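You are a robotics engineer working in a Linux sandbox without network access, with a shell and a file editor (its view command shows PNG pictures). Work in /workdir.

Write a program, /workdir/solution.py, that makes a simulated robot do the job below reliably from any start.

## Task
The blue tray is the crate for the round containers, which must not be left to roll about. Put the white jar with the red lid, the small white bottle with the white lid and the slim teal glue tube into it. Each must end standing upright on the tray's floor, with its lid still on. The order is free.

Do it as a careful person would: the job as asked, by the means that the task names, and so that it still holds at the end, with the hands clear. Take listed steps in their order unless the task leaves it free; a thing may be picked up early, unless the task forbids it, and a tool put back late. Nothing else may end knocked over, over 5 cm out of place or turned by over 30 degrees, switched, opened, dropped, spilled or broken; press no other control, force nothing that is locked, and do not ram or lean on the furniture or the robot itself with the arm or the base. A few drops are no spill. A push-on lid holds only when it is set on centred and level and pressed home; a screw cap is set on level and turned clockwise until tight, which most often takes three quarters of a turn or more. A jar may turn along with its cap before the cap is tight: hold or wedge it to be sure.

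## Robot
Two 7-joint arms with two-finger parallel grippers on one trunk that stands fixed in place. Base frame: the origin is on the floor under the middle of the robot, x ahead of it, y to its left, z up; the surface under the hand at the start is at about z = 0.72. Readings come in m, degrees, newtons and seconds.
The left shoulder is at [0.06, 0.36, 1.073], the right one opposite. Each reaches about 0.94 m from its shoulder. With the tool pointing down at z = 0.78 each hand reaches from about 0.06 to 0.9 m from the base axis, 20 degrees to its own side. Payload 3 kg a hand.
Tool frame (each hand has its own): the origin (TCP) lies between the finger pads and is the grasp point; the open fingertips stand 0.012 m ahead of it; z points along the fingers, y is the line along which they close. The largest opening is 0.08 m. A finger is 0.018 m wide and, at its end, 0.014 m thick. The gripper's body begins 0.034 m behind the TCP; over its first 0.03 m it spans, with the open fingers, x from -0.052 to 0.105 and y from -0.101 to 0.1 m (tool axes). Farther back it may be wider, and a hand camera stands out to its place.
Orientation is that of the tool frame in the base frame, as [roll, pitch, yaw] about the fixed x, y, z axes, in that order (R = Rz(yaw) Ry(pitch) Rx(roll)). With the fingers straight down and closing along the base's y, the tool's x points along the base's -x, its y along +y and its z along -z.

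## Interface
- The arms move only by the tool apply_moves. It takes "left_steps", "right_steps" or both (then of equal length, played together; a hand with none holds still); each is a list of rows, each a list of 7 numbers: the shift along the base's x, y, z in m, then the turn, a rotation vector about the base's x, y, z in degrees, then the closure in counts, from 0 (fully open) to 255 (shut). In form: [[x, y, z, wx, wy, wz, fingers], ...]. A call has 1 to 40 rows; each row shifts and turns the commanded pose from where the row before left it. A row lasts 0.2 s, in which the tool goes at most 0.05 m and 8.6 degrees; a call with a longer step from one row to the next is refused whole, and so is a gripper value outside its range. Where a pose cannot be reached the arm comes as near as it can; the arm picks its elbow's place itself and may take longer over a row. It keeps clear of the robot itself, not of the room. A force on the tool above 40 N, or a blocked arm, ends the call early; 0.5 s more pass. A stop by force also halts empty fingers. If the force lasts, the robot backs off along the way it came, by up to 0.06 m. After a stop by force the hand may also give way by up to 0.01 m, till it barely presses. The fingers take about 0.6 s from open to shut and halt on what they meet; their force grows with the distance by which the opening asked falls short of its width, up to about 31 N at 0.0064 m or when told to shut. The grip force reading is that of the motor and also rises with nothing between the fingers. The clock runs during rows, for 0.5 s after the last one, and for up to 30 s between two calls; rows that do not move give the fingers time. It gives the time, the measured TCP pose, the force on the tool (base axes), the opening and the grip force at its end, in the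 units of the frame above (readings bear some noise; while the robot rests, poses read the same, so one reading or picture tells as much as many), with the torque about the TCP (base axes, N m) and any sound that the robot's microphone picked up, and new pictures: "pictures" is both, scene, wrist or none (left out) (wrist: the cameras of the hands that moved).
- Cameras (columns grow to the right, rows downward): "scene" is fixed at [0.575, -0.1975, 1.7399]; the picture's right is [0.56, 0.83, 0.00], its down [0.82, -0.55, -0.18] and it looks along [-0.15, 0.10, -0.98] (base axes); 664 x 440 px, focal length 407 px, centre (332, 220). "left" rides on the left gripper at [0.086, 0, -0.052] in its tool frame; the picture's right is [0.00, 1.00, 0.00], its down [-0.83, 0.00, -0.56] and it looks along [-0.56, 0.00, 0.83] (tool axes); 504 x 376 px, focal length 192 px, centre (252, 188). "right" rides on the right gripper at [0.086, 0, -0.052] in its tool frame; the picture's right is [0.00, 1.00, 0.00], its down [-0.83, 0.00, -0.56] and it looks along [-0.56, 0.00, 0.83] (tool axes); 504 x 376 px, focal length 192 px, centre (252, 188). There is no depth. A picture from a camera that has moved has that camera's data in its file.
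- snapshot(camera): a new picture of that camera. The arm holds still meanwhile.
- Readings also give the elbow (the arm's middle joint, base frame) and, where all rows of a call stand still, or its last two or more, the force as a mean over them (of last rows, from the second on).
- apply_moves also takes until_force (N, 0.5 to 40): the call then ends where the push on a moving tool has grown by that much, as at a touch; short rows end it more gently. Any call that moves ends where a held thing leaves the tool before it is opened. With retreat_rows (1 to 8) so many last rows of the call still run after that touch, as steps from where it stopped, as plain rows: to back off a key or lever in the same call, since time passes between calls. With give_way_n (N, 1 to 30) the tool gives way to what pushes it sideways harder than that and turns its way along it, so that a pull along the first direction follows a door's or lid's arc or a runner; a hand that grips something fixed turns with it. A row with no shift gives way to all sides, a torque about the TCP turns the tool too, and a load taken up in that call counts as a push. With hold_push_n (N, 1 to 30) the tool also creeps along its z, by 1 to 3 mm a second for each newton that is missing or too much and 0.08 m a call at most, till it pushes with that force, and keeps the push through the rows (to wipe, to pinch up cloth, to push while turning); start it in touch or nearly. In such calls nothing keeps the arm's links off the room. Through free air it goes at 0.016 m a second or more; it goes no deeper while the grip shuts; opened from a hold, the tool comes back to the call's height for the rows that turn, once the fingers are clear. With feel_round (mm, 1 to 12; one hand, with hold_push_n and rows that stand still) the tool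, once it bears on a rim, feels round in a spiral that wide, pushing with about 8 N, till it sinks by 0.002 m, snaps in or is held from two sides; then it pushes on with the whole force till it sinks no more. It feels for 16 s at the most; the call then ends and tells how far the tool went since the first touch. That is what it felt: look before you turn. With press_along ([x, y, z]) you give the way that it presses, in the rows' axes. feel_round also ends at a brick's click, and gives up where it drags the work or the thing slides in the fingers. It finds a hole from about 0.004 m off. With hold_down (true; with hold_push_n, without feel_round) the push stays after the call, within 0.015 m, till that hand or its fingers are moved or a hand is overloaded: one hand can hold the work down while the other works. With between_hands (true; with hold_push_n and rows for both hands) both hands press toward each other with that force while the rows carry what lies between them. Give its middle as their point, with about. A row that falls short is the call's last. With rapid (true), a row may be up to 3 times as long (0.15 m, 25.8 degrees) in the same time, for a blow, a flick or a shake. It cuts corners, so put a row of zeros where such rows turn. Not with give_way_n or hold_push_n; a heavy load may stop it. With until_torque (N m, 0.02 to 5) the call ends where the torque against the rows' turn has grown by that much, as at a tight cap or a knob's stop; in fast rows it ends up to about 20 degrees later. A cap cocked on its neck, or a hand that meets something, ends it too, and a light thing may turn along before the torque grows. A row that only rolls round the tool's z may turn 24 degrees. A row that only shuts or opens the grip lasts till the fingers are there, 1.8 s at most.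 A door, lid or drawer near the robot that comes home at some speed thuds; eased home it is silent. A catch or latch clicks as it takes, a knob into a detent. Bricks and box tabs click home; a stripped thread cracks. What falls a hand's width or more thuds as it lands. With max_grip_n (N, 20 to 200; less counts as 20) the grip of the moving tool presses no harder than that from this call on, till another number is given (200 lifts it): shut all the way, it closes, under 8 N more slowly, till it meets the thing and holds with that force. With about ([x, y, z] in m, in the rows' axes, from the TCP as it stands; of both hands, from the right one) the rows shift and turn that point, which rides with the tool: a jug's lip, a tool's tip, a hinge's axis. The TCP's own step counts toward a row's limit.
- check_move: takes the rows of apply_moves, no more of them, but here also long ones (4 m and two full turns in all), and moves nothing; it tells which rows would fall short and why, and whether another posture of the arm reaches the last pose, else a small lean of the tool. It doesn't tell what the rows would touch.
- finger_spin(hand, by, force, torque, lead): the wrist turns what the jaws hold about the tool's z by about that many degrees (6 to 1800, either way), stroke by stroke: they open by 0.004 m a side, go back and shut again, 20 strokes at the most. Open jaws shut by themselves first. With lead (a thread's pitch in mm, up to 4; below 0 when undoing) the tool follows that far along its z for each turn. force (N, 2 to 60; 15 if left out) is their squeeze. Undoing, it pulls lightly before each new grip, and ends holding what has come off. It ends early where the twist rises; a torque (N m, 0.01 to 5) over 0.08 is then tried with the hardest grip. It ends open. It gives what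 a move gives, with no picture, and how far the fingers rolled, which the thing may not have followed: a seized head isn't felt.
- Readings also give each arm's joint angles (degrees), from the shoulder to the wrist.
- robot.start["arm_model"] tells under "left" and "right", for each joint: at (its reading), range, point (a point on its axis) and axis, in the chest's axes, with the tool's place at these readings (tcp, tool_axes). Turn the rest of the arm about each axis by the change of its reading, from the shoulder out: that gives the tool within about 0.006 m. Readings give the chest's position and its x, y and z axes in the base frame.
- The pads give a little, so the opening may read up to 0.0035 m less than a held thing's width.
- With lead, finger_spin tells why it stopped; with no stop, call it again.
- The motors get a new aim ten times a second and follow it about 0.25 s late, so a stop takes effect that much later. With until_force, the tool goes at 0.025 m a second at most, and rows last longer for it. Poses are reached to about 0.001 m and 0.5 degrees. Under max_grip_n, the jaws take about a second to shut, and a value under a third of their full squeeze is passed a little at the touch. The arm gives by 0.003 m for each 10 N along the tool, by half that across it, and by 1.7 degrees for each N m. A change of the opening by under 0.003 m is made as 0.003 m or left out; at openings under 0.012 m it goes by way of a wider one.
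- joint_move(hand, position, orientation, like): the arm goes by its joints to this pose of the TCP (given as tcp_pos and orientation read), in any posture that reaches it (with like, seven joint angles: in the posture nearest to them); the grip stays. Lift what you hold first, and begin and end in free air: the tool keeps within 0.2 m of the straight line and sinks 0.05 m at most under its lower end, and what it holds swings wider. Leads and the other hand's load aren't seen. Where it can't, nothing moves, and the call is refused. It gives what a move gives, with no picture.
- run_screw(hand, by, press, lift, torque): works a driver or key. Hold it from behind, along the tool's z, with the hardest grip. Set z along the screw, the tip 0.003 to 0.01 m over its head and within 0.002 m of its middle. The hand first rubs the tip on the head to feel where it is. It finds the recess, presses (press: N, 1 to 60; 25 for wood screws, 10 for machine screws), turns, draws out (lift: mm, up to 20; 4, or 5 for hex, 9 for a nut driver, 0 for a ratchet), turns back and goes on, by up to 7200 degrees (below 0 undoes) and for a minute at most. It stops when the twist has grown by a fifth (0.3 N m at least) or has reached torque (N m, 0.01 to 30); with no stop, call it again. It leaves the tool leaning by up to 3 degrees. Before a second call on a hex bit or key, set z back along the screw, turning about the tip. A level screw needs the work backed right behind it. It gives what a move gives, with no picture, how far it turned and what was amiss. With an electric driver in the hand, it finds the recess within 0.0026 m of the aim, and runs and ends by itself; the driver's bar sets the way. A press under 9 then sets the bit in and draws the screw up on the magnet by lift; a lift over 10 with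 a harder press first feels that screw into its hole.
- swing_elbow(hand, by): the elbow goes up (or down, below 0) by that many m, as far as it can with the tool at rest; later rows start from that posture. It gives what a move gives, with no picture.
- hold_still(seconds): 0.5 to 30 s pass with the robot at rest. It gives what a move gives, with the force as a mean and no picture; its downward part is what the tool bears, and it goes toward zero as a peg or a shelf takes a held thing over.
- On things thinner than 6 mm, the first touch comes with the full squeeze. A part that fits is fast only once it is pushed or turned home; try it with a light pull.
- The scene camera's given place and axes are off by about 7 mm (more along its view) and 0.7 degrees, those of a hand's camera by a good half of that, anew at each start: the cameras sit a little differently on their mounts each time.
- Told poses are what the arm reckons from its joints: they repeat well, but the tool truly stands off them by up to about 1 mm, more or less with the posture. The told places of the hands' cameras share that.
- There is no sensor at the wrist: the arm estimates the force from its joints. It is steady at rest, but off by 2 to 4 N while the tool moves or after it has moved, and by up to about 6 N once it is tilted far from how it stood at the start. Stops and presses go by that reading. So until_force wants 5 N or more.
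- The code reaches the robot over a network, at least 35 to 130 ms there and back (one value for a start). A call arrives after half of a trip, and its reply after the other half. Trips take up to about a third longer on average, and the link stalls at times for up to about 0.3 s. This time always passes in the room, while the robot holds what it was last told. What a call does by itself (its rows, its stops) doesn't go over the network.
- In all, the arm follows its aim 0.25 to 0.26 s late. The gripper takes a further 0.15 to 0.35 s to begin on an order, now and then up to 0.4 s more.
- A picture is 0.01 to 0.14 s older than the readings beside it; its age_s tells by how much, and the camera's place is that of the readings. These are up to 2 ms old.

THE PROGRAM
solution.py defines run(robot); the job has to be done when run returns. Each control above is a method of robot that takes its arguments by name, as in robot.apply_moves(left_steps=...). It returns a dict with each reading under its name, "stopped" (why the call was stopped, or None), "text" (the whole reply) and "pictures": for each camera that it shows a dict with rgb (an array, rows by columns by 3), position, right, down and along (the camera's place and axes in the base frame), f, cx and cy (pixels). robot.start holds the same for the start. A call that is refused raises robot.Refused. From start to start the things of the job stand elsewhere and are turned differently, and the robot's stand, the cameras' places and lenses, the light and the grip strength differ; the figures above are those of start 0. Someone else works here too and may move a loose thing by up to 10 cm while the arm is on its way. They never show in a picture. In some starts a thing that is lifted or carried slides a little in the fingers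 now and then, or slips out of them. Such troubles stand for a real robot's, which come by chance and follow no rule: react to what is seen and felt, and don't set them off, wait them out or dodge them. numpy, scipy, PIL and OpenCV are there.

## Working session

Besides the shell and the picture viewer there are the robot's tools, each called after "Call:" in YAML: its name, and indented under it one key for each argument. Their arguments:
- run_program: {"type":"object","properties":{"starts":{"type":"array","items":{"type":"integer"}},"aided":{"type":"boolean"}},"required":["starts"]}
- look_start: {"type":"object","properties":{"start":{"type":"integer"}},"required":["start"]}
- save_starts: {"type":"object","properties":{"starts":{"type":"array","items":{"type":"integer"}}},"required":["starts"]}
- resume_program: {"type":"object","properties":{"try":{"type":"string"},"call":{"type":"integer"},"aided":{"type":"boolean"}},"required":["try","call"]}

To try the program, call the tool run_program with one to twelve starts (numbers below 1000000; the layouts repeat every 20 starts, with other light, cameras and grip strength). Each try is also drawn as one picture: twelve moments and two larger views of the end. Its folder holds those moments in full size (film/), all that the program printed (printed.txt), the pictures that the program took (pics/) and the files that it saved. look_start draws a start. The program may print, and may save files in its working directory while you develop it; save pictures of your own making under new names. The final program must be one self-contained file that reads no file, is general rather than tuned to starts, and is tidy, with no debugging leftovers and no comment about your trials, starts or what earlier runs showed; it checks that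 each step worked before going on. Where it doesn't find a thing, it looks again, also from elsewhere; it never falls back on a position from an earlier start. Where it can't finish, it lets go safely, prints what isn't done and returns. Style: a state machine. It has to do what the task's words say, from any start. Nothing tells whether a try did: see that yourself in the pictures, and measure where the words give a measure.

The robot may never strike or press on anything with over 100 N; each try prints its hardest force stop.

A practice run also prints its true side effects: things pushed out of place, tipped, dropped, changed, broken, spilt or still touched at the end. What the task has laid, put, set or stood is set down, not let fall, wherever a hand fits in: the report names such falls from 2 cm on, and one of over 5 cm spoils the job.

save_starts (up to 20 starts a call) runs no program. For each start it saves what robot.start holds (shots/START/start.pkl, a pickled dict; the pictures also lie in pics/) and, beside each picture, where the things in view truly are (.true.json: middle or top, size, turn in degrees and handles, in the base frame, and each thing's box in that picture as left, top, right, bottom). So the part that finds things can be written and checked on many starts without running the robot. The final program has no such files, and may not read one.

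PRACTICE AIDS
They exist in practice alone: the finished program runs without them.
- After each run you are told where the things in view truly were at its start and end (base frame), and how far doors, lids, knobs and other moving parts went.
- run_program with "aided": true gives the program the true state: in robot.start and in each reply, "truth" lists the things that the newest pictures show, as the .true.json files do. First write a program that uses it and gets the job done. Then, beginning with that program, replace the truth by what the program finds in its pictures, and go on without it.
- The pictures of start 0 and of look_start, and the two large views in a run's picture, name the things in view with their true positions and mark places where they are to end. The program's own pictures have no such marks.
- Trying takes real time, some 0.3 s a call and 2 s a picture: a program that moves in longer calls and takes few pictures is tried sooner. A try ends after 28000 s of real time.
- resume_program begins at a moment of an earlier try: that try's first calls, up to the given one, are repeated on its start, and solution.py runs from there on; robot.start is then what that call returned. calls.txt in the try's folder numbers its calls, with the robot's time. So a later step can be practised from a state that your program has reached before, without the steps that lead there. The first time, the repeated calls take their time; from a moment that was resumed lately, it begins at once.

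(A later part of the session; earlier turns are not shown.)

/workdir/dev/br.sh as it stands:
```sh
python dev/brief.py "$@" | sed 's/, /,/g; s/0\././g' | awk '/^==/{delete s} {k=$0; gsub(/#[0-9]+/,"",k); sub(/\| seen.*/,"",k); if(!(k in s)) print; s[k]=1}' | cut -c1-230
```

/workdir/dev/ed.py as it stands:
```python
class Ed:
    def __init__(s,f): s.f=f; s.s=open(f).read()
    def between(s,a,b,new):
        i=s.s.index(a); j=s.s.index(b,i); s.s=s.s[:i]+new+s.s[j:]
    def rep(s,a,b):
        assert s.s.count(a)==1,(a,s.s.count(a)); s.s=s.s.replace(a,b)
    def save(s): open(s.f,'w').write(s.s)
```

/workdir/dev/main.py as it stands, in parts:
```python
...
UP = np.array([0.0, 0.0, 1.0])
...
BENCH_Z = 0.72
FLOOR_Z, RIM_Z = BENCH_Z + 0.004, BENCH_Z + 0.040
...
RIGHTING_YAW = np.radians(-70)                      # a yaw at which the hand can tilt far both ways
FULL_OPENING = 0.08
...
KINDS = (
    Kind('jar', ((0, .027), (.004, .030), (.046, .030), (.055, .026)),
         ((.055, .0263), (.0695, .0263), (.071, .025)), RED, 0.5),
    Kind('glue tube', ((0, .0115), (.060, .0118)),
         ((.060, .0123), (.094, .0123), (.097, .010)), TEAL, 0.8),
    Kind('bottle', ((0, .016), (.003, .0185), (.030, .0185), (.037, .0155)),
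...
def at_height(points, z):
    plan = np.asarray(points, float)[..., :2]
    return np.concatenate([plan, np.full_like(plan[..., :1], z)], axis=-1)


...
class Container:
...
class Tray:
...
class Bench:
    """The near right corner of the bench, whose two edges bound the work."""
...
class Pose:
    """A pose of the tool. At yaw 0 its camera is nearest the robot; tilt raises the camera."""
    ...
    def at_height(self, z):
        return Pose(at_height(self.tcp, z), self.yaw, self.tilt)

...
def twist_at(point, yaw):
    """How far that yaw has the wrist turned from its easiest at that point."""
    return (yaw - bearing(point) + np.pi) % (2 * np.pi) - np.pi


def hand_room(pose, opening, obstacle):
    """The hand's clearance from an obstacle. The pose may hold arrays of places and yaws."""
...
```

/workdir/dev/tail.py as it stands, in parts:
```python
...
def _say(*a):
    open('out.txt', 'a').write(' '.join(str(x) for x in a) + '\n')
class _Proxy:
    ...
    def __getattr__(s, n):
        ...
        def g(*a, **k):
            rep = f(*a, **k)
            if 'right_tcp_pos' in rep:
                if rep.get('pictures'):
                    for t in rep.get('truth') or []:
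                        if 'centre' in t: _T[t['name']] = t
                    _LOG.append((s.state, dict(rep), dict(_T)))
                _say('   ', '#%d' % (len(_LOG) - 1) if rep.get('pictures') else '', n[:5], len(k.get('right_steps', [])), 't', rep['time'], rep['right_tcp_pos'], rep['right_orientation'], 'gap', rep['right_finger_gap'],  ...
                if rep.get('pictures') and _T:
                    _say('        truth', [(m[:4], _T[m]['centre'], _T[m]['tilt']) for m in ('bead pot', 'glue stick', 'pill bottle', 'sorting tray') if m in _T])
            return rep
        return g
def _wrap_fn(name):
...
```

View /workdir/dev/a.png

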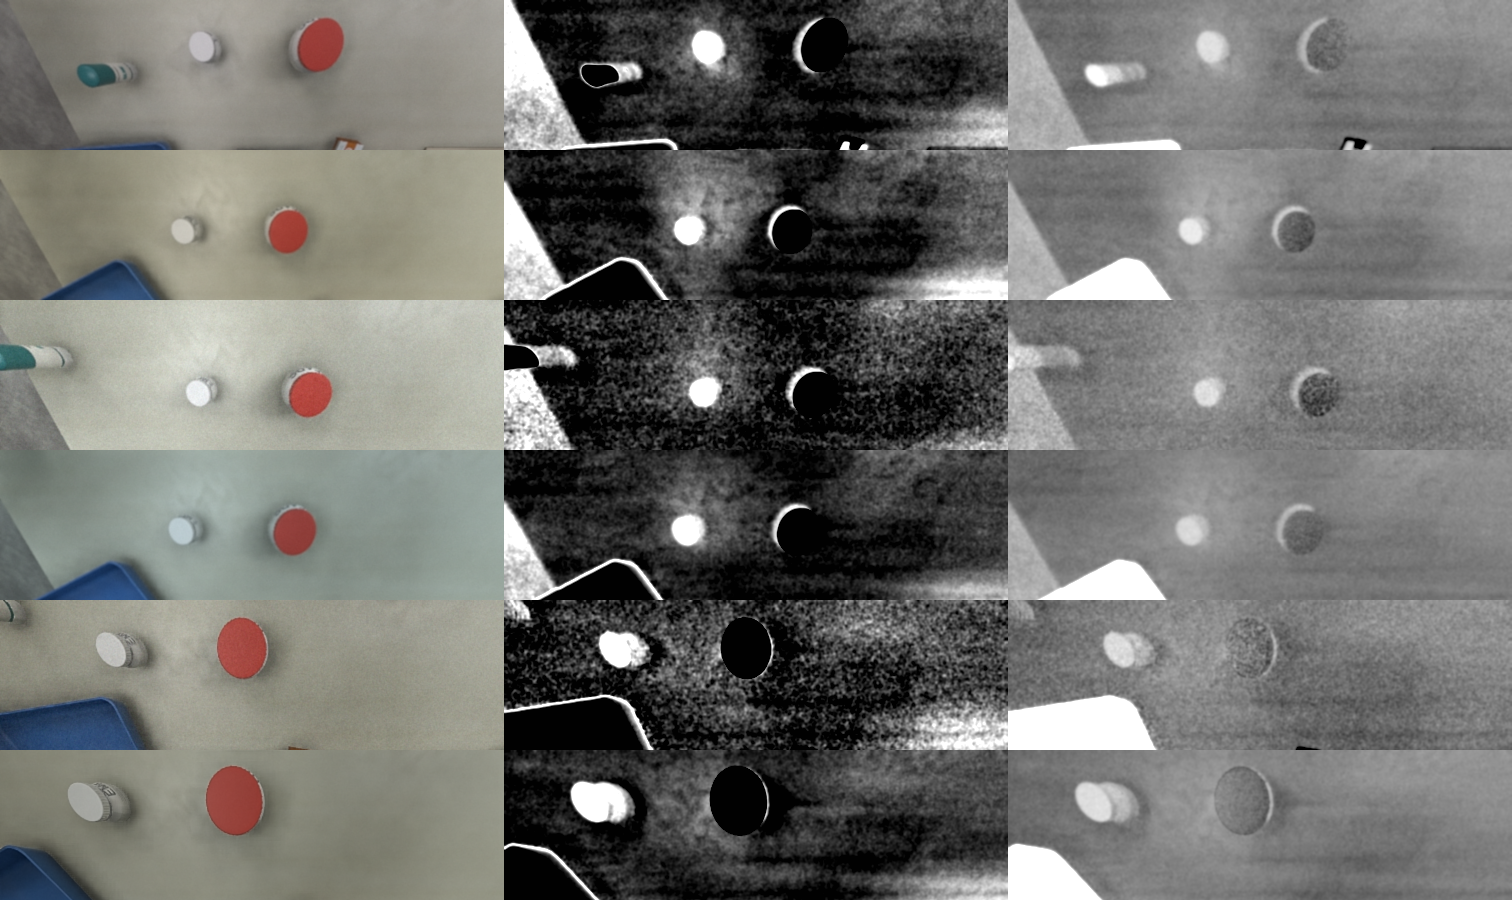

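```bash
cd /workdir && cat > dev/t27.py <<'E'
import glob,re,collections,numpy as np
A=collections.defaultdict(list)
for f in sorted(glob.glob('runs/0*/out.txt')):
    if int(f[5:8])<8: continue
    t=open(f).read()
    for m in re.finditer(r'^APPROACH (.*)\n((?:[ \t].*\n)*)(\w+)',t,re.M):
        k=m[1].lower(); c=re.findall(rf'contain {k} (\S+) (.*)',m[2])
        if 'staged' in m[2]: continue
        if len(c)>1 and '0., 0., 1.' in c[1][1]:
            A[k,'first'].append((float(c[0][0]),f[5:-8])); A[k,'pair'].append((float(c[1][0]),f[5:-8]))
        if m[3]!='GRASP': print(f[5:-8],k,m[3],[x[0] for x in c])
    m=re.search(r'^SURVEY.*\n((?:[ \t].*\n)*)',t,re.M)
    if m:
        for k in ('jar','glue tube','bottle'):
            A[k,'survey'].append((max(map(float,re.findall(rf'contain {k} (\S+)',m[1]))),f[5:-8]))
for k,v in sorted(A.items()): v.sort(); print(k,len(v),np.percentile([x[0] for x in v],[5,50]),v[:3])
E
python dev/t27.py
```

```text
009_start40 bottle PLAN ['0.65', '0.55']
009_start40 bottle SURVEY ['0.72']
009_start40 bottle SURVEY ['0.71']
009_start40 bottle SURVEY ['0.72']
009_start40 bottle SURVEY ['0.72']
009_start40 bottle SURVEY ['0.72']
009_start40 bottle SURVEY ['0.71']
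009_start40 bottle SURVEY ['0.71']
009_start40 bottle SURVEY ['0.71']
009_start41 bottle PLAN ['0.69', '0.6']
009_start41 bottle SURVEY ['0.56']
009_start41 bottle SURVEY ['0.61']
009_start41 bottle SURVEY ['0.57']
009_start41 bottle SURVEY ['0.59']
009_start41 bottle SURVEY ['0.61']
009_start41 bottle PLAN ['0.67', '0.6']
009_start42 bottle SURVEY ['0.6']
009_start42 bottle SURVEY ['0.53']
009_start42 bottle SURVEY ['0.66']
009_start42 bottle SURVEY ['0.66']
009_start42 bottle SURVEY ['0.64']
009_start42 bottle PLAN ['0.68', '0.6']
009_start42 bottle SURVEY ['0.53']
009_start42 bottle SURVEY ['0.6']
009_start43 bottle PLAN ['0.75', '0.71']
009_start43 bottle SURVEY ['0.73']
009_start43 bottle PLAN ['0.72', '0.69']
009_start43 bottle SURVEY ['0.76']
009_start43 bottle PLAN ['0.7', '0.67']
009_start43 bottle SURVEY ['0.71']
009_start43 bottle SURVEY ['0.78']
009_start44 jar SURVEY ['0.77', '0.39']
009_start44 jar SURVEY ['0.77', '0.39']
009_start44 jar SURVEY ['0.78', '0.4']
009_start44 jar SURVEY ['0.76', '0.39']
009_start44 jar SURVEY ['0.77', '0.39']
009_start44 jar SURVEY ['0.77', '0.39']
009_start44 jar SURVEY ['0.77', '0.39']
009_start44 jar SURVEY ['0.77', '0.39']
009_start44 jar SURVEY ['0.76', '0.39']
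010_start46 bottle PLAN ['0.8', '0.8']
010_start50 glue tube PLAN ['0.68', '0.85']
010_start51 bottle PLAN ['0.83', '0.82']
012_start46 bottle PLAN ['0.75', '0.75']
013_start61 bottle PLAN ['0.69', '0.73']
015_start65 jar SURVEY ['0.39']
015_start66 bottle SURVEY ['0.05']
015_start67 glue tube PLAN ['0.51', '0.85']
015_start68 bottle SURVEY ['-1.0']
015_start69 jar SURVEY ['0.23']
015_start70 glue tube SURVEY ['-1.0']
('bottle', 'first') 82 [0.6805 0.76  ] [(0.64, '010_start49'), (0.65, '009_start40'), (0.65, '012_start49')]
('bottle', 'pair') 82 [0.6905 0.77  ] [(0.55, '009_start40'), (0.6, '009_start42'), (0.66, '010_start49')]
('bottle', 'survey') 56 [0.64 0.7 ] [(0.63, '008_start31'), (0.63, '010_start52'), (0.64, '012_start54')]
('glue tube', 'first') 73 [0.756 0.83 ] [(0.51, '015_start67'), (0.74, '013_start64'), (0.75, '010_start51')]
('glue tube', 'pair') 73 [0.77 0.84] [(0.74, '013_start64'), (0.76, '010_start51'), (0.76, '016_start71')]
('glue tube', 'survey') 56 [0.67  0.705] [(0.65, '016_start71'), (0.66, '009_start43'), (0.67, '009_start45')]
('jar', 'first') 74 [0.77  0.835] [(0.73, '009_start40'), (0.76, '009_start44'), (0.76, '009_start44')]
('jar', 'pair') 74 [0.39 0.84] [(0.39, '009_start44'), (0.39, '009_start44'), (0.39, '009_start44')]
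('jar', 'survey') 56 [0.73 0.77] [(0.7, '017_start79'), (0.71, '013_start62'), (0.73, '013_start59')]
```

```bash
cd /workdir && cp dev/main.py solution.py && python -c "import ast;ast.parse(open('solution.py').read())" && cat > dev/check.py <<'E'
import sys,glob
for f in sorted(glob.glob(sys.argv[1]+'/printed.txt')): print(f[5:-12], '|'.join(l.split(':')[0] for l in open(f).read().strip().split('\n')))
E
```

```text
(no output)
```

Call:
run_program:
  starts: [117,122,123,124,125,126,127,128,129,130,131,132]
  aided: false

```text
start 117: the program ran to its end; ended at 176 s after 99 calls; force stops 0; side effects: none; picture: runs/027_start117/film.png
truly, at the start (base frame, m): bead pot middle [0.381, 0.137, 0.754], turned -90.0 degrees; sorting tray top [0.605, -0.189, 0.724], turned 176.0 degrees; pill bottle middle [0.381, -0.013, 0.745], turned -90.0 degrees; glue stick middle [0.451, -0.183, 0.768], turned 25.0 degrees; clip box middle [0.555, 0.228, 0.733], turned -10.0 degrees; kitchen scale middle [0.65, 0.085, 0.729], turned -90.0 degrees; long toy block middle [0.58, 0.31, 0.735], turned -65.0 degrees; kitchen scale tare button middle [0.564, 0.03, 0.739], slid to -0.0 (shut 0.0, open 0.002); sorting tray middle [0.605, -0.189, 0.74], turned 176.0 degrees; checker board middle [0.725, 0.3, 0.725], turned -86.0 degrees; bead pot lid middle [0.381, 0.137, 0.785], turned -90.0 degrees; CAL button middle [0.872, 0.18, 0.771], slid to -0.0 (shut 0.0, open 0.002); SCAN button middle [0.872, 0.23, 0.771], slid to -0.0 (shut 0.0, open 0.002); CLR button middle [0.872, 0.13, 0.771], slid to -0.0 (shut 0.0, open 0.002); pill bottle lid middle [0.381, -0.013, 0.767], turned -90.0 degrees
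truly, at the end (base frame, m): bead pot middle [0.59, -0.243, 0.758], turned -2.0 degrees; sorting tray top [0.605, -0.189, 0.724], turned 176.0 degrees; pill bottle middle [0.63, -0.165, 0.749], turned -149.0 degrees; glue stick middle [0.564, -0.133, 0.772], turned 23.0 degrees; bead pot lid middle [0.59, -0.243, 0.789], turned -2.0 degrees; pill bottle lid middle [0.63, -0.165, 0.771], turned -149.0 degrees; sorting tray middle [0.605, -0.189, 0.74], turned 176.0 degrees
truly, parts that move: kitchen scale tare button slides from 0 (shut) to 2 (open) mm: -0 at the start, -0 to -0 on the way, -0 at the end; CAL button slides from 0 (shut) to 2 (open) mm: -0 at the start, -0 to -0 on the way, -0 at the end; SCAN button slides from 0 (shut) to 2 (open) mm: -0 at the start, -0 to -0 on the way, -0 at the end; CLR button slides from 0 (shut) to 2 (open) mm: -0 at the start, -0 to -0 on the way, -0 at the end; console power switch turns from -22 (shut) to 22 (open) degrees: -22 at the start, -22 to -22 on the way, -22 at the end
Done: all three containers stand in the tray.

start 122: the program ran to its end; ended at 184 s after 101 calls; force stops 0; side effects: none; picture: runs/027_start122/film.png
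truly, at the start (base frame, m): bead pot middle [0.481, 0.187, 0.754], turned -90.0 degrees; sorting tray top [0.67, -0.123, 0.724], turned -164.0 degrees; pill bottle middle [0.481, 0.037, 0.745], turned -90.0 degrees; glue stick middle [0.538, 0.068, 0.768], turned -43.0 degrees; bead pot lid middle [0.481, 0.187, 0.785], turned -90.0 degrees; pill bottle lid middle [0.481, 0.037, 0.767], turned -90.0 degrees; sorting tray middle [0.67, -0.123, 0.74], turned -164.0 degrees; kitchen scale tare button middle [0.664, 0.08, 0.739], slid to -0.0 (shut 0.0, open 0.002); clip box middle [0.655, 0.278, 0.733], turned -10.0 degrees; kitchen scale middle [0.75, 0.135, 0.729], turned -90.0 degrees; long toy block middle [0.68, 0.36, 0.735], turned -65.0 degrees
truly, at the end (base frame, m): bead pot middle [0.691, -0.084, 0.758], turned -45.0 degrees; sorting tray top [0.67, -0.123, 0.724], turned -164.0 degrees; pill bottle middle [0.654, -0.191, 0.749], turned -5.0 degrees; glue stick middle [0.607, -0.069, 0.772], turned -74.0 degrees; pill bottle lid middle [0.654, -0.191, 0.771], turned -5.0 degrees; bead pot lid middle [0.691, -0.084, 0.789], turned -45.0 degrees
truly, parts that move: kitchen scale tare button slides from 0 (shut) to 2 (open) mm: -0 at the start, -0 to -0 on the way, -0 at the end; CLR button slides from 0 (shut) to 2 (open) mm: -0 at the start, -0 to -0 on the way, -0 at the end; CAL button slides from 0 (shut) to 2 (open) mm: -0 at the start, -0 to -0 on the way, -0 at the end; console power switch turns from -22 (shut) to 22 (open) degrees: -22 at the start, -22 to -22 on the way, -22 at the end
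Done: all three containers stand in the tray.

start 123: the program ran to its end; ended at 328 s after 184 calls; force stops 0; side effects: none; picture: runs/027_start123/film.png
truly, at the start (base frame, m): bead pot middle [0.481, 0.087, 0.754], turned -90.0 degrees; sorting tray top [0.805, -0.244, 0.724], turned -88.0 degrees; pill bottle middle [0.481, -0.063, 0.745], turned -90.0 degrees; glue stick middle [0.577, -0.118, 0.768], turned -13.0 degrees; bead pot lid middle [0.481, 0.087, 0.785], turned -90.0 degrees; pill bottle lid middle [0.481, -0.063, 0.767], turned -90.0 degrees; clip box middle [0.655, 0.178, 0.733], turned -10.0 degrees; kitchen scale tare button middle [0.664, -0.02, 0.739], slid to -0.0 (shut 0.0, open 0.002); long toy block middle [0.68, 0.26, 0.735], turned -65.0 degrees; kitchen scale middle [0.75, 0.035, 0.729], turned -90.0 degrees; checker board middle [0.825, 0.25, 0.725], turned -86.0 degrees
truly, at the end (base frame, m): bead pot middle [0.838, -0.254, 0.758], turned -83.0 degrees; sorting tray top [0.805, -0.244, 0.724], turned -88.0 degrees; pill bottle middle [0.731, -0.243, 0.749], turned -80.0 degrees; glue stick middle [0.793, -0.195, 0.772], turned 77.0 degrees; pill bottle lid middle [0.731, -0.243, 0.771], turned -80.0 degrees
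truly, parts that move: kitchen scale tare button slides from 0 (shut) to 2 (open) mm: -0 at the start, -0 to -0 on the way, -0 at the end; CLR button slides from 0 (shut) to 2 (open) mm: -0 at the start, -0 to -0 on the way, -0 at the end; CAL button slides from 0 (shut) to 2 (open) mm: -0 at the start, -0 to -0 on the way, -0 at the end; console power switch turns from -22 (shut) to 22 (open) degrees: -22 at the start, -22 to -22 on the way, -22 at the end; SCAN button slides from 0 (shut) to 2 (open) mm: -0 at the start, -0 to -0 on the way, -0 at the end
lift was interrupted: stopped in row 6 (right hand): the held thing left the tool; the commanded pose is now the measured one
Done: all three containers stand in the tray.

start 124: the program ran to its end; ended at 185 s after 101 calls; force stops 0; side effects: none; picture: runs/027_start124/film.png
truly, at the start (base frame, m): bead pot middle [0.431, 0.137, 0.754], turned -90.0 degrees; sorting tray top [0.591, -0.176, 0.724], turned 171.0 degrees; pill bottle middle [0.431, -0.013, 0.745], turned -90.0 degrees; glue stick middle [0.405, 0.033, 0.768], turned -85.0 degrees; sorting tray middle [0.591, -0.176, 0.74], turned 171.0 degrees; clip box middle [0.605, 0.228, 0.733], turned -10.0 degrees; long toy block middle [0.63, 0.31, 0.735], turned -65.0 degrees; bead pot lid middle [0.431, 0.137, 0.785], turned -90.0 degrees; kitchen scale middle [0.7, 0.085, 0.729], turned -90.0 degrees; kitchen scale tare button middle [0.614, 0.03, 0.739], slid to -0.0 (shut 0.0, open 0.002); checker board middle [0.775, 0.3, 0.725], turned -86.0 degrees; pill bottle lid middle [0.431, -0.013, 0.767], turned -90.0 degrees; SCAN button middle [0.922, 0.23, 0.771], slid to -0.0 (shut 0.0, open 0.002); CAL button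 middle [0.922, 0.18, 0.771], slid to -0.0 (shut 0.0, open 0.002); CLR button middle [0.922, 0.13, 0.771], slid to -0.0 (shut 0.0, open 0.002); console power switch middle [0.931, 0.055, 0.792], turned to -22.0 degrees (shut -22.0, open 22.0)
truly, at the end (base frame, m): bead pot middle [0.582, -0.174, 0.758], turned -3.0 degrees; sorting tray top [0.591, -0.176, 0.724], turned 170.0 degrees; pill bottle middle [0.573, -0.247, 0.749], turned 7.0 degrees; glue stick middle [0.553, -0.089, 0.772], turned -149.0 degrees; pill bottle lid middle [0.573, -0.247, 0.771], turned 7.0 degrees; bead pot lid middle [0.582, -0.174, 0.789], turned -3.0 degrees; sorting tray middle [0.591, -0.176, 0.74], turned 170.0 degrees
truly, parts that move: kitchen scale tare button slides from 0 (shut) to 2 (open) mm: -0 at the start, -0 to -0 on the way, -0 at the end; SCAN button slides from 0 (shut) to 2 (open) mm: -0 at the start, -0 to -0 on the way, -0 at the end; CAL button slides from 0 (shut) to 2 (open) mm: -0 at the start, -0 to -0 on the way, -0 at the end; CLR button slides from 0 (shut) to 2 (open) mm: -0 at the start, -0 to -0 on the way, -0 at the end; console power switch turns from -22 (shut) to 22 (open) degrees: -22 at the start, -22 to -22 on the way, -22 at the end
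Done: all three containers stand in the tray.

start 125: the program ran to its end; ended at 177 s after 99 calls; force stops 0; side effects: none; picture: runs/027_start125/film.png
truly, at the start (base frame, m): bead pot middle [0.431, 0.137, 0.754], turned -90.0 degrees; sorting tray top [0.786, -0.153, 0.724], turned 175.0 degrees; pill bottle middle [0.431, -0.013, 0.745], turned -90.0 degrees; glue stick middle [0.348, -0.135, 0.768], turned 120.0 degrees; bead pot lid middle [0.431, 0.137, 0.785], turned -90.0 degrees; pill bottle lid middle [0.431, -0.013, 0.767], turned -90.0 degrees; kitchen scale tare button middle [0.614, 0.03, 0.739], slid to -0.0 (shut 0.0, open 0.002); clip box middle [0.605, 0.228, 0.733], turned -10.0 degrees; kitchen scale middle [0.7, 0.085, 0.729], turned -90.0 degrees; long toy block middle [0.63, 0.31, 0.735], turned -65.0 degrees; checker board middle [0.775, 0.3, 0.725], turned -86.0 degrees; sorting tray middle [0.786, -0.153, 0.74], turned 175.0 degrees; CLR button middle [0.922, 0.13, 0.771], slid to -0.0 (shut 0.0, open 0.002)
truly, at the end (base frame, m): bead pot middle [0.764, -0.202, 0.758], turned -52.0 degrees; sorting tray top [0.786, -0.153, 0.724], turned 175.0 degrees; pill bottle middle [0.799, -0.127, 0.749], turned -134.0 degrees; glue stick middle [0.749, -0.082, 0.772], turned 71.0 degrees
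truly, parts that move: kitchen scale tare button slides from 0 (shut) to 2 (open) mm: -0 at the start, -0 to -0 on the way, -0 at the end; CLR button slides from 0 (shut) to 2 (open) mm: -0 at the start, -0 to -0 on the way, -0 at the end; CAL button slides from 0 (shut) to 2 (open) mm: -0 at the start, -0 to -0 on the way, -0 at the end; SCAN button slides from 0 (shut) to 2 (open) mm: -0 at the start, -0 to -0 on the way, -0 at the end; console power switch turns from -22 (shut) to 22 (open) degrees: -22 at the start, -22 to -22 on the way, -22 at the end
Done: all three containers stand in the tray.

start 126: the program ran to its end; ended at 176 s after 99 calls; force stops 0; side effects: none; picture: runs/027_start126/film.png
truly, at the start (base frame, m): bead pot middle [0.481, 0.137, 0.754], turned -90.0 degrees; sorting tray top [0.769, -0.175, 0.724], turned -73.0 degrees; pill bottle middle [0.481, -0.013, 0.745], turned -90.0 degrees; glue stick middle [0.448, -0.248, 0.768], turned 67.0 degrees; bead pot lid middle [0.481, 0.137, 0.785], turned -90.0 degrees; clip box middle [0.655, 0.228, 0.733], turned -10.0 degrees; pill bottle lid middle [0.481, -0.013, 0.767], turned -90.0 degrees; kitchen scale tare button middle [0.664, 0.03, 0.739], slid to -0.0 (shut 0.0, open 0.002); long toy block middle [0.68, 0.31, 0.735], turned -65.0 degrees; kitchen scale middle [0.75, 0.085, 0.729], turned -90.0 degrees; checker board middle [0.825, 0.3, 0.725], turned -86.0 degrees; sorting tray middle [0.769, -0.175, 0.74], turned -73.0 degrees
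truly, at the end (base frame, m): bead pot middle [0.812, -0.17, 0.758], turned -77.0 degrees; sorting tray top [0.769, -0.175, 0.724], turned -73.0 degrees; pill bottle middle [0.702, -0.2, 0.749], turned -74.0 degrees; glue stick middle [0.745, -0.132, 0.772], turned 39.0 degrees; pill bottle lid middle [0.702, -0.2, 0.771], turned -74.0 degrees
truly, parts that move: kitchen scale tare button slides from 0 (shut) to 2 (open) mm: -0 at the start, -0 to -0 on the way, -0 at the end; CLR button slides from 0 (shut) to 2 (open) mm: -0 at the start, -0 to -0 on the way, -0 at the end; CAL button slides from 0 (shut) to 2 (open) mm: -0 at the start, -0 to -0 on the way, -0 at the end; console power switch turns from -22 (shut) to 22 (open) degrees: -22 at the start, -22 to -22 on the way, -22 at the end; SCAN button slides from 0 (shut) to 2 (open) mm: -0 at the start, -0 to -0 on the way, -0 at the end
Done: all three containers stand in the tray.

start 127: the program ran to its end; ended at 363 s after 205 calls; force stops 0; side effects: none; picture: runs/027_start127/film.png
truly, at the start (base frame, m): bead pot middle [0.481, 0.187, 0.754], turned -90.0 degrees; sorting tray top [0.805, -0.129, 0.724], turned -95.0 degrees; pill bottle middle [0.481, 0.037, 0.745], turned -90.0 degrees; glue stick middle [0.386, -0.167, 0.768], turned -124.0 degrees; bead pot lid middle [0.481, 0.187, 0.785], turned -90.0 degrees; pill bottle lid middle [0.481, 0.037, 0.767], turned -90.0 degrees; kitchen scale tare button middle [0.664, 0.08, 0.739], slid to -0.0 (shut 0.0, open 0.002); clip box middle [0.655, 0.278, 0.733], turned -10.0 degrees; kitchen scale middle [0.75, 0.135, 0.729], turned -90.0 degrees; long toy block middle [0.68, 0.36, 0.735], turned -65.0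 degrees; sorting tray middle [0.805, -0.129, 0.74], turned -95.0 degrees
truly, at the end (base frame, m): bead pot middle [0.77, -0.096, 0.758], turned -170.0 degrees; sorting tray top [0.805, -0.129, 0.724], turned -95.0 degrees; pill bottle middle [0.805, -0.17, 0.749], turned -67.0 degrees; glue stick middle [0.728, -0.167, 0.772], turned -138.0 degrees
truly, parts that move: kitchen scale tare button slides from 0 (shut) to 2 (open) mm: -0 at the start, -0 to -0 on the way, -0 at the end; console power switch turns from -22 (shut) to 22 (open) degrees: -22 at the start, -22 to -22 on the way, -22 at the end; CLR button slides from 0 (shut) to 2 (open) mm: -0 at the start, -0 to -0 on the way, -0 at the end; CAL button slides from 0 (shut) to 2 (open) mm: -0 at the start, -0 to -0 on the way, -0 at the end; SCAN button slides from 0 (shut) to 2 (open) mm: -0 at the start, -0 to -0 on the way, -0 at the end
lift was interrupted: stopped in row 6 (right hand): the held thing left the tool; the commanded pose is now the measured one
carry was interrupted: stopped in row 7 (right hand): the held thing left the tool; the commanded pose is now the measured one
lift was interrupted: stopped in row 4 (right hand): the held thing left the tool; the commanded pose is now the measured one
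Done: all three containers stand in the tray.

start 128: the program ran to its end; ended at 180 s after 99 calls; force stops 0; side effects: none; picture: runs/027_start128/film.png
truly, at the start (base frame, m): bead pot middle [0.431, 0.087, 0.754], turned -90.0 degrees; sorting tray top [0.685, -0.205, 0.724], turned -89.0 degrees; pill bottle middle [0.431, -0.063, 0.745], turned -90.0 degrees; glue stick middle [0.384, -0.045, 0.768], turned 158.0 degrees; bead pot lid middle [0.431, 0.087, 0.785], turned -90.0 degrees; pill bottle lid middle [0.431, -0.063, 0.767], turned -90.0 degrees; sorting tray middle [0.685, -0.205, 0.74], turned -89.0 degrees; kitchen scale tare button middle [0.614, -0.02, 0.739], slid to -0.0 (shut 0.0, open 0.002); clip box middle [0.605, 0.178, 0.733], turned -10.0 degrees; kitchen scale middle [0.7, 0.035, 0.729], turned -90.0 degrees; long toy block middle [0.63, 0.26, 0.735], turned -65.0 degrees
truly, at the end (base frame, m): bead pot middle [0.74, -0.21, 0.758], turned -81.0 degrees; sorting tray top [0.685, -0.205, 0.724], turned -89.0 degrees; pill bottle middle [0.614, -0.21, 0.749], turned -74.0 degrees; glue stick middle [0.693, -0.157, 0.772], turned 142.0 degrees; pill bottle lid middle [0.614, -0.21, 0.771], turned -74.0 degrees; bead pot lid middle [0.74, -0.21, 0.789], turned -81.0 degrees; sorting tray middle [0.685, -0.205, 0.74], turned -89.0 degrees
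truly, parts that move: kitchen scale tare button slides from 0 (shut) to 2 (open) mm: -0 at the start, -0 to -0 on the way, -0 at the end; console power switch turns from -22 (shut) to 22 (open) degrees: -22 at the start, -22 to -22 on the way, -22 at the end; CLR button slides from 0 (shut) to 2 (open) mm: -0 at the start, -0 to -0 on the way, -0 at the end; CAL button slides from 0 (shut) to 2 (open) mm: -0 at the start, -0 to -0 on the way, -0 at the end; SCAN button slides from 0 (shut) to 2 (open) mm: -0 at the start, -0 to -0 on the way, -0 at the end
Done: all three containers stand in the tray.

start 129: the program ran to its end; ended at 169 s after 99 calls; force stops 0; side effects: none; picture: runs/027_start129/film.png
truly, at the start (base frame, m): bead pot middle [0.431, 0.137, 0.754], turned -90.0 degrees; sorting tray top [0.592, -0.169, 0.724], turned 95.0 degrees; pill bottle middle [0.431, -0.013, 0.745], turned -90.0 degrees; glue stick middle [0.417, -0.066, 0.768], turned 66.0 degrees; kitchen scale middle [0.7, 0.085, 0.729], turned -90.0 degrees; clip box middle [0.605, 0.228, 0.733], turned -10.0 degrees; kitchen scale tare button middle [0.614, 0.03, 0.739], slid to -0.0 (shut 0.0, open 0.002); sorting tray middle [0.592, -0.169, 0.74], turned 95.0 degrees; bead pot lid middle [0.431, 0.137, 0.785], turned -90.0 degrees; long toy block middle [0.63, 0.31, 0.735], turned -65.0 degrees; checker board middle [0.775, 0.3, 0.725], turned -86.0 degrees; pill bottle lid middle [0.431, -0.013, 0.767], turned -90.0 degrees; CLR button middle [0.922, 0.13, 0.771], slid to -0.0 (shut 0.0, open 0.002); CAL button middle [0.922, 0.18, 0.771], slid to -0.0 (shut 0.0, open 0.002); console power switch middle [0.931, 0.055, 0.792], turned to -22.0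 degrees (shut -22.0, open 22.0); SCAN button middle [0.922, 0.23, 0.771], slid to -0.0 (shut 0.0, open 0.002)
truly, at the end (base frame, m): bead pot middle [0.648, -0.159, 0.758], turned -94.0 degrees; sorting tray top [0.592, -0.169, 0.724], turned 95.0 degrees; pill bottle middle [0.524, -0.18, 0.749], turned -21.0 degrees; glue stick middle [0.59, -0.12, 0.772], turned -15.0 degrees; pill bottle lid middle [0.524, -0.18, 0.771], turned -21.0 degrees; bead pot lid middle [0.648, -0.159, 0.789], turned -94.0 degrees; sorting tray middle [0.592, -0.169, 0.74], turned 95.0 degrees
truly, parts that move: kitchen scale tare button slides from 0 (shut) to 2 (open) mm: -0 at the start, -0 to -0 on the way, -0 at the end; CLR button slides from 0 (shut) to 2 (open) mm: -0 at the start, -0 to -0 on the way, -0 at the end; CAL button slides from 0 (shut) to 2 (open) mm: -0 at the start, -0 to -0 on the way, -0 at the end; console power switch turns from -22 (shut) to 22 (open) degrees: -22 at the start, -22 to -22 on the way, -22 at the end; SCAN button slides from 0 (shut) to 2 (open) mm: -0 at the start, -0 to -0 on the way, -0 at the end
Done: all three containers stand in the tray.

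start 130: the program ran to its end; ended at 176 s after 105 calls; force stops 0; side effects: glue stick bin4 tipped; picture: runs/027_start130/film.png
truly, at the start (base frame, m): bead pot middle [0.431, 0.137, 0.754], turned -90.0 degrees; sorting tray top [0.596, -0.153, 0.724], turned -172.0 degrees; pill bottle middle [0.431, -0.013, 0.745], turned -90.0 degrees; glue stick middle [0.39, -0.148, 0.768], turned -37.0 degrees; bead pot lid middle [0.431, 0.137, 0.785], turned -90.0 degrees; clip box middle [0.605, 0.228, 0.733], turned -10.0 degrees; kitchen scale tare button middle [0.614, 0.03, 0.739], slid to -0.0 (shut 0.0, open 0.002); pill bottle lid middle [0.431, -0.013, 0.767], turned -90.0 degrees; long toy block middle [0.63, 0.31, 0.735], turned -65.0 degrees; kitchen scale middle [0.7, 0.085, 0.729], turned -90.0 degrees; sorting tray middle [0.596, -0.153, 0.74], turned -172.0 degrees; checker board middle [0.775, 0.3, 0.725], turned -86.0 degrees; camera console plug middle [0.943, -0.185, 0.786], turned -90.0 degrees; CLR button middle [0.922, 0.13, 0.771], slid to -0.0 (shut 0.0, open 0.002); CAL button middle [0.922, 0.18, 0.771], slid to -0.0 (shut 0.0, open 0.002); SCAN button middle [0.922, 0.23, 0.771], slid to -0.0 (shut 0.0, open 0.002)
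truly, at the end (base frame, m): bead pot middle [0.632, -0.187, 0.758], turned -97.0 degrees; sorting tray top [0.596, -0.153, 0.724], turned -172.0 degrees; pill bottle middle [0.573, -0.101, 0.749], turned 89.0 degrees; glue stick middle [0.396, -0.073, 0.733], turned 164.0 degrees; bead pot lid middle [0.632, -0.187, 0.789], turned -97.0 degrees; pill bottle lid middle [0.573, -0.101, 0.771], turned 89.0 degrees; sorting tray middle [0.596, -0.153, 0.74], turned -172.0 degrees
truly, parts that move: kitchen scale tare button slides from 0 (shut) to 2 (open) mm: -0 at the start, -0 to -0 on the way, -0 at the end; CLR button slides from 0 (shut) to 2 (open) mm: -0 at the start, -0 to -0 on the way, -0 at the end; CAL button slides from 0 (shut) to 2 (open) mm: -0 at the start, -0 to -0 on the way, -0 at the end; SCAN button slides from 0 (shut) to 2 (open) mm: -0 at the start, -0 to -0 on the way, -0 at the end; console power switch turns from -22 (shut) to 22 (open) degrees: -22 at the start, -22 to -22 on the way, -22 at the end
lift was interrupted: stopped in row 6 (right hand): the held thing left the tool; the commanded pose is now the measured one
Not done: the glue tube was not seen standing in the tray.

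start 131: the program ran to its end; ended at 176 s after 99 calls; force stops 0; side effects: none; picture: runs/027_start131/film.png
truly, at the start (base frame, m): bead pot middle [0.381, 0.137, 0.754], turned -90.0 degrees; sorting tray top [0.704, -0.193, 0.724], turned 4.0 degrees; pill bottle middle [0.381, -0.013, 0.745], turned -90.0 degrees; glue stick middle [0.377, -0.069, 0.768], turned -168.0 degrees; kitchen scale middle [0.65, 0.085, 0.729], turned -90.0 degrees; kitchen scale tare button middle [0.564, 0.03, 0.739], slid to -0.0 (shut 0.0, open 0.002); clip box middle [0.555, 0.228, 0.733], turned -10.0 degrees; bead pot lid middle [0.381, 0.137, 0.785], turned -90.0 degrees; long toy block middle [0.58, 0.31, 0.735], turned -65.0 degrees; CLR button middle [0.872, 0.13, 0.771], slid to -0.0 (shut 0.0, open 0.002); CAL button middle [0.872, 0.18, 0.771], slid to -0.0 (shut 0.0, open 0.002); checker board middle [0.725, 0.3, 0.725], turned -86.0 degrees; pill bottle lid middle [0.381, -0.013, 0.767], turned -90.0 degrees; SCAN button middle [0.872, 0.23, 0.771], slid to -0.0 (shut 0.0, open 0.002); sorting tray middle [0.704, -0.193, 0.74], turned 4.0 degrees; camera console cord middle [0.879, -0.099, 0.727]
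truly, at the end (base frame, m): bead pot middle [0.734, -0.159, 0.758], turned -87.0 degrees; sorting tray top [0.704, -0.193, 0.724], turned 4.0 degrees; pill bottle middle [0.686, -0.252, 0.749], turned -27.0 degrees; glue stick middle [0.65, -0.126, 0.772], turned 111.0 degrees; pill bottle lid middle [0.686, -0.252, 0.771], turned -27.0 degrees; bead pot lid middle [0.734, -0.159, 0.789], turned -87.0 degrees
truly, parts that move: kitchen scale tare button slides from 0 (shut) to 2 (open) mm: -0 at the start, -0 to -0 on the way, -0 at the end; CLR button slides from 0 (shut) to 2 (open) mm: -0 at the start, -0 to -0 on the way, -0 at the end; CAL button slides from 0 (shut) to 2 (open) mm: -0 at the start, -0 to -0 on the way, -0 at the end; SCAN button slides from 0 (shut) to 2 (open) mm: -0 at the start, -0 to -0 on the way, -0 at the end; console power switch turns from -22 (shut) to 22 (open) degrees: -22 at the start, -22 to -22 on the way, -22 at the end
Done: all three containers stand in the tray.

start 132: the program ran to its end; ended at 174 s after 99 calls; force stops 0; side effects: none; picture: runs/027_start132/film.png
truly, at the start (base frame, m): bead pot middle [0.431, 0.137, 0.754], turned -90.0 degrees; sorting tray top [0.735, -0.187, 0.724], turned -175.0 degrees; pill bottle middle [0.431, -0.013, 0.745], turned -90.0 degrees; glue stick middle [0.39, -0.217, 0.768], turned -85.0 degrees; clip box middle [0.605, 0.228, 0.733], turned -10.0 degrees; bead pot lid middle [0.431, 0.137, 0.785], turned -90.0 degrees; long toy block middle [0.63, 0.31, 0.735], turned -65.0 degrees; kitchen scale middle [0.7, 0.085, 0.729], turned -90.0 degrees; kitchen scale tare button middle [0.614, 0.03, 0.739], slid to -0.0 (shut 0.0, open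 0.002); checker board middle [0.775, 0.3, 0.725], turned -86.0 degrees; pill bottle lid middle [0.431, -0.013, 0.767], turned -90.0 degrees; CAL button middle [0.922, 0.18, 0.771], slid to -0.0 (shut 0.0, open 0.002); SCAN button middle [0.922, 0.23, 0.771], slid to -0.0 (shut 0.0, open 0.002); CLR button middle [0.922, 0.13, 0.771], slid to -0.0 (shut 0.0, open 0.002); console power switch middle [0.931, 0.055, 0.792], turned to -22.0 degrees (shut -22.0, open 22.0)
truly, at the end (base frame, m): bead pot middle [0.713, -0.144, 0.758], turned -141.0 degrees; sorting tray top [0.735, -0.187, 0.724], turned -175.0 degrees; pill bottle middle [0.765, -0.213, 0.749], turned -142.0 degrees; glue stick middle [0.701, -0.25, 0.772], turned -38.0 degrees; bead pot lid middle [0.713, -0.144, 0.789], turned -141.0 degrees
truly, parts that move: kitchen scale tare button slides from 0 (shut) to 2 (open) mm: -0 at the start, -0 to -0 on the way, -0 at the end; CAL button slides from 0 (shut) to 2 (open) mm: -0 at the start, -0 to -0 on the way, -0 at the end; SCAN button slides from 0 (shut) to 2 (open) mm: -0 at the start, -0 to -0 on the way, -0 at the end; CLR button slides from 0 (shut) to 2 (open) mm: -0 at the start, -0 to -0 on the way, -0 at the end; console power switch turns from -22 (shut) to 22 (open) degrees: -22 at the start, -22 to -22 on the way, -22 at the end
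Done: all three containers stand in the tray.
```

```bash
cd /workdir && tail -n 14 runs/027_start130/calls.txt | tr '\n' ';'; cat dev/main.py dev/tail.py > solution.py
```

```text
92 153.4 s apply_moves;93 154.8 s apply_moves;94 156.1 s apply_moves;95 157.3 s apply_moves;96 159.4 s apply_moves;97 160.2 s apply_moves;98 161.4 s apply_moves;99 162.1 s apply_moves;100 165.9 s apply_moves;101 166.6 s apply_moves;102 170.4 s apply_moves;103 171.1 s apply_moves;104 173.5 s check_move;105 176.0 s apply_moves;
```

Call:
run_program:
  starts: [130]
  aided: true

```text
start 130: the program ran to its end; ended at 163 s after 99 calls; force stops 0; side effects: none; picture: runs/028_start130/film.png
truly, at the start (base frame, m): bead pot middle [0.431, 0.137, 0.754], turned -90.0 degrees; sorting tray top [0.596, -0.153, 0.724], turned -172.0 degrees; pill bottle middle [0.431, -0.013, 0.745], turned -90.0 degrees; glue stick middle [0.39, -0.148, 0.768], turned -37.0 degrees; bead pot lid middle [0.431, 0.137, 0.785], turned -90.0 degrees; clip box middle [0.605, 0.228, 0.733], turned -10.0 degrees; kitchen scale tare button middle [0.614, 0.03, 0.739], slid to -0.0 (shut 0.0, open 0.002); pill bottle lid middle [0.431, -0.013, 0.767], turned -90.0 degrees; long toy block middle [0.63, 0.31, 0.735], turned -65.0 degrees; kitchen scale middle [0.7, 0.085, 0.729], turned -90.0 degrees; sorting tray middle [0.596, -0.153, 0.74], turned -172.0 degrees; checker board middle [0.775, 0.3, 0.725], turned -86.0 degrees; camera console plug middle [0.943, -0.185, 0.786], turned -90.0 degrees; CLR button middle [0.922, 0.13, 0.771], slid to -0.0 (shut 0.0, open 0.002); CAL button middle [0.922, 0.18, 0.771], slid to -0.0 (shut 0.0, open 0.002); SCAN button middle [0.922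, 0.23, 0.771], slid to -0.0 (shut 0.0, open 0.002)
truly, at the end (base frame, m): bead pot middle [0.628, -0.183, 0.758], turned -94.0 degrees; sorting tray top [0.596, -0.153, 0.724], turned -172.0 degrees; pill bottle middle [0.574, -0.091, 0.749], turned -135.0 degrees; glue stick middle [0.552, -0.209, 0.772], turned -29.0 degrees; bead pot lid middle [0.628, -0.183, 0.789], turned -94.0 degrees; pill bottle lid middle [0.574, -0.091, 0.771], turned -135.0 degrees; sorting tray middle [0.596, -0.153, 0.74], turned -172.0 degrees
truly, parts that move: kitchen scale tare button slides from 0 (shut) to 2 (open) mm: -0 at the start, -0 to -0 on the way, -0 at the end; CLR button slides from 0 (shut) to 2 (open) mm: -0 at the start, -0 to -0 on the way, -0 at the end; CAL button slides from 0 (shut) to 2 (open) mm: -0 at the start, -0 to -0 on the way, -0 at the end; SCAN button slides from 0 (shut) to 2 (open) mm: -0 at the start, -0 to -0 on the way, -0 at the end; console power switch turns from -22 (shut) to 22 (open) degrees: -22 at the start, -22 to -22 on the way, -22 at the end
Done: all three containers stand in the tray.
```

```bash
cd /workdir && cp dev/main.py solution.py; sh dev/br.sh runs/028_start130
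```

```text
== runs/028_start130
   PREP SURV
   #6 bead[.431,.137,.754] glue[.39,-.148,.768] pill[.431,-.013,.745] | seen glu(.68,[.39,-.15],'up')bot(.71,[.43,-.01],'up')jar(.8,[.43,.14],'up')
   PLAN APPR:jar#6 GRAS LIFT CARR SET_ RELE SURV
   #15 bead[.628,-.183,.758] glue[.39,-.148,.768] pill[.431,-.013,.745] | seen jar(.86,[.63,-.18],'up')glu(.68,[.39,-.15],'up')bot(.74,[.43,-.01],'up')
   PLAN APPR:bot#15 GRAS LIFT CARR SET_ RELE SURV
   #24 bead[.628,-.183,.758] glue[.39,-.148,.768] pill[.574,-.091,.749] | seen jar(.85,[.63,-.18],'up')glu(.69,[.39,-.15],'up')bot(.82,[.57,-.09],'up')
   PLAN APPR:glu#24 GRAS LIFT CARR SET_ RELE SURV
   #31 bead[.628,-.183,.758] glue[.552,-.209,.772] pill[.574,-.091,.749] | seen jar(.85,[.63,-.18],'up')glu(.88,[.55,-.21],'up')bot(.82,[.57,-.09],'up')
   FINI
```

```bash
cd /workdir && sed -i "s/            return rep\n        return g//" dev/tail.py && python - <<'E'
import sys; sys.path.insert(0,'dev')
from ed import Ed
e=Ed('dev/tail.py')
e.rep("            return rep\n","            elif n == 'check_move': _say('    check', np.round(np.sum(k['right_steps'], axis=0)[:6], 3), rep['text'][:400].replace('\\n', ' / '))\n            return rep\n")
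e.save()
E
cat dev/main.py dev/tail.py > solution.py
```

```text
(no output)
```

Call:
resume_program:
  try: "027_start130"
  call: 103
  aided: true

```text
start 130: the program ran to its end; ended at 198 s after 17 calls; force stops 0; side effects: glue stick bin4 tipped; picture: runs/029_start130/film.png
truly, at the start (base frame, m): bead pot middle [0.431, 0.137, 0.754], turned -90.0 degrees; sorting tray top [0.596, -0.153, 0.724], turned -172.0 degrees; pill bottle middle [0.431, -0.013, 0.745], turned -90.0 degrees; glue stick middle [0.39, -0.148, 0.768], turned -37.0 degrees; bead pot lid middle [0.431, 0.137, 0.785], turned -90.0 degrees; clip box middle [0.605, 0.228, 0.733], turned -10.0 degrees; kitchen scale tare button middle [0.614, 0.03, 0.739], slid to -0.0 (shut 0.0, open 0.002); pill bottle lid middle [0.431, -0.013, 0.767], turned -90.0 degrees; long toy block middle [0.63, 0.31, 0.735], turned -65.0 degrees; kitchen scale middle [0.7, 0.085, 0.729], turned -90.0 degrees; sorting tray middle [0.596, -0.153, 0.74], turned -172.0 degrees; checker board middle [0.775, 0.3, 0.725], turned -86.0 degrees; camera console plug middle [0.943, -0.185, 0.786], turned -90.0 degrees; CLR button middle [0.922, 0.13, 0.771], slid to -0.0 (shut 0.0, open 0.002); CAL button middle [0.922, 0.18, 0.771], slid to -0.0 (shut 0.0, open 0.002); SCAN button middle [0.922, 0.23, 0.771], slid to -0.0 (shut 0.0, open 0.002)
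truly, at the end (base frame, m): bead pot middle [0.632, -0.187, 0.758], turned -97.0 degrees; sorting tray top [0.596, -0.153, 0.724], turned -172.0 degrees; pill bottle middle [0.573, -0.101, 0.749], turned 89.0 degrees; glue stick middle [0.396, -0.073, 0.733], turned 164.0 degrees; bead pot lid middle [0.632, -0.187, 0.789], turned -97.0 degrees; pill bottle lid middle [0.573, -0.101, 0.771], turned 89.0 degrees; sorting tray middle [0.596, -0.153, 0.74], turned -172.0 degrees
truly, parts that move: kitchen scale tare button slides from 0 (shut) to 2 (open) mm: -0 at the start, -0 to -0 on the way, -0 at the end; CLR button slides from 0 (shut) to 2 (open) mm: -0 at the start, -0 to -0 on the way, -0 at the end; CAL button slides from 0 (shut) to 2 (open) mm: -0 at the start, -0 to -0 on the way, -0 at the end; SCAN button slides from 0 (shut) to 2 (open) mm: -0 at the start, -0 to -0 on the way, -0 at the end; console power switch turns from -22 (shut) to 22 (open) degrees: -22 at the start, -22 to -22 on the way, -22 at the end
Not done: the glue tube was not seen standing in the tray.
```

```bash
cd /workdir && cp dev/main.py solution.py; d=$(ls -d runs/029*); echo $d; grep -n "check \|contain glue\|^[A-Z]" $d/out.txt | cut -c1-520 | head -24
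```

```text
runs/029_start130
1:PREPARE
15:SURVEY
23:      contain glue tube 0.1 (array([ 0.7217, -0.3036,  0.72  ]), array([0., 0., 1.]))
30:      contain glue tube 0.4 (array([ 0.3822, -0.1192,  0.7323]), array([0.28, 0.96, 0.  ]))
37:      contain glue tube 0.8 (array([ 0.3818, -0.1202,  0.7323]), array([0.28, 0.96, 0.  ]))
40:PLAN
41:    check [ 1.8000e-02 -8.7000e-02 -2.9300e-01 -2.5600e-01  6.3000e-02  7.3839e+01] every row is in reach
42:FINISH
```

```bash
cd /workdir && grep "bench\|tray 0" runs/029_start130/out.txt | cut -c1-140; cat > dev/t28.py <<'E'
import sys; sys.path.insert(0,'dev')
from main import *
J,G,B=KINDS
tray=Tray(np.array([.596,-.153]),np.radians(-172)); bench=Bench(np.array([.281,-.289]),0.)
obs={'tray':tray,'jar':Container(J,at_height((.632,-.187),FLOOR_Z),UP),'bottle':Container(B,at_height((.573,-.101),FLOOR_Z),UP)}
grid = np.dstack(np.meshgrid(np.arange(0.08, 0.32, 0.03), np.arange(0.08, 0.45, 0.03)))
spots = at_height(grid+bench.corner,BENCH_Z); np.set_printoptions(linewidth=200)
for tilt in (-G.lean,np.pi/2-G.lean):
    r=np.min([hand_room(Pose(spots+G.radius*UP,RIGHTING_YAW,tilt),FULL_OPENING,o)-.01 for o in obs.values()],axis=0)
    print(np.int32(r.T*1000))
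print(np.int32(np.degrees(twist_at(spots,RIGHTING_YAW))).T)
E
python dev/t28.py
```

```text
      bench Bench(corner=array([ 0.2846836 , -0.29164426]), yaw=np.float64(0.0036416277992138224))
      tray 0.75 (array([ 0.5987, -0.1545]), 7.9)
      tray 0.96 (array([ 0.5947, -0.1539]), 7.4)
      tray 0.92 (array([ 0.5954, -0.1541]), 7.6)
      tray 0.9 (array([ 0.5998, -0.1556]), 8.0)
[[ 29  25  21  18  14  12  17  38  64  91 119 147 174]
 [  3   0  -3  -7  -6  -1  12  30  55  81 109 136 164]
 [-15 -15 -15 -15 -15 -13   8  22  45  72  99 126 154]
 [-15 -15 -15 -15 -15 -15   4  15  36  62  89 116 144]
 [-15 -16 -26 -22 -15 -15  -6  11  28  52  79 106 134]
 [-28 -28 -28 -28 -16 -15 -15   8  20  43  69  96 124]
 [-40 -37 -28 -28 -20 -15 -15   1  14  34  59  87 115]
 [-40 -40 -28 -28 -26 -15 -15  -5  11  28  54  82 112]]
[[  2  -7 -15 -15 -15 -15 -15 -15 -15 -15 -15 -15 -12]
 [-15 -15 -15 -15 -15 -15 -15 -15 -15 -15 -24 -21 -15]
 [-15 -15 -15 -15 -15 -15 -15 -21 -28 -28 -28 -24 -15]
 [-15 -15 -15 -15 -18 -28 -28 -35 -40 -35 -28 -28 -18]
 [-15 -15 -15 -22 -32 -40 -40 -40 -40 -39 -29 -28 -22]
 [-19 -30 -40 -40 -40 -40 -40 -40 -40 -40 -33 -28 -25]
 [-32 -40 -40 -40 -40 -40 -40 -40 -40 -40 -36 -28 -28]
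 [-37 -40 -40 -40 -40 -40 -40 -40 -40 -40 -40 -30 -28]]
[[ -96 -101 -105 -108 -111 -115 -117 -120 -122 -124 -126 -127 -129]
 [ -94  -98 -102 -106 -109 -112 -115 -117 -119 -121 -123 -125 -127]
 [ -92  -96 -100 -103 -106 -109 -112 -115 -117 -119 -121 -123 -124]
 [ -91  -94  -98 -101 -104 -107 -110 -112 -115 -117 -119 -120 -122]
 [ -89  -93  -96  -99 -102 -105 -108 -110 -112 -115 -116 -118 -120]
 [ -88  -91  -95  -98 -101 -103 -106 -108 -110 -113 -115 -116 -118]
 [ -87  -90  -93  -96  -99 -102 -104 -106 -109 -111 -113 -115 -116]
 [ -86  -89  -92  -95  -97 -100 -102 -105 -107 -109 -111 -113 -115]]
```

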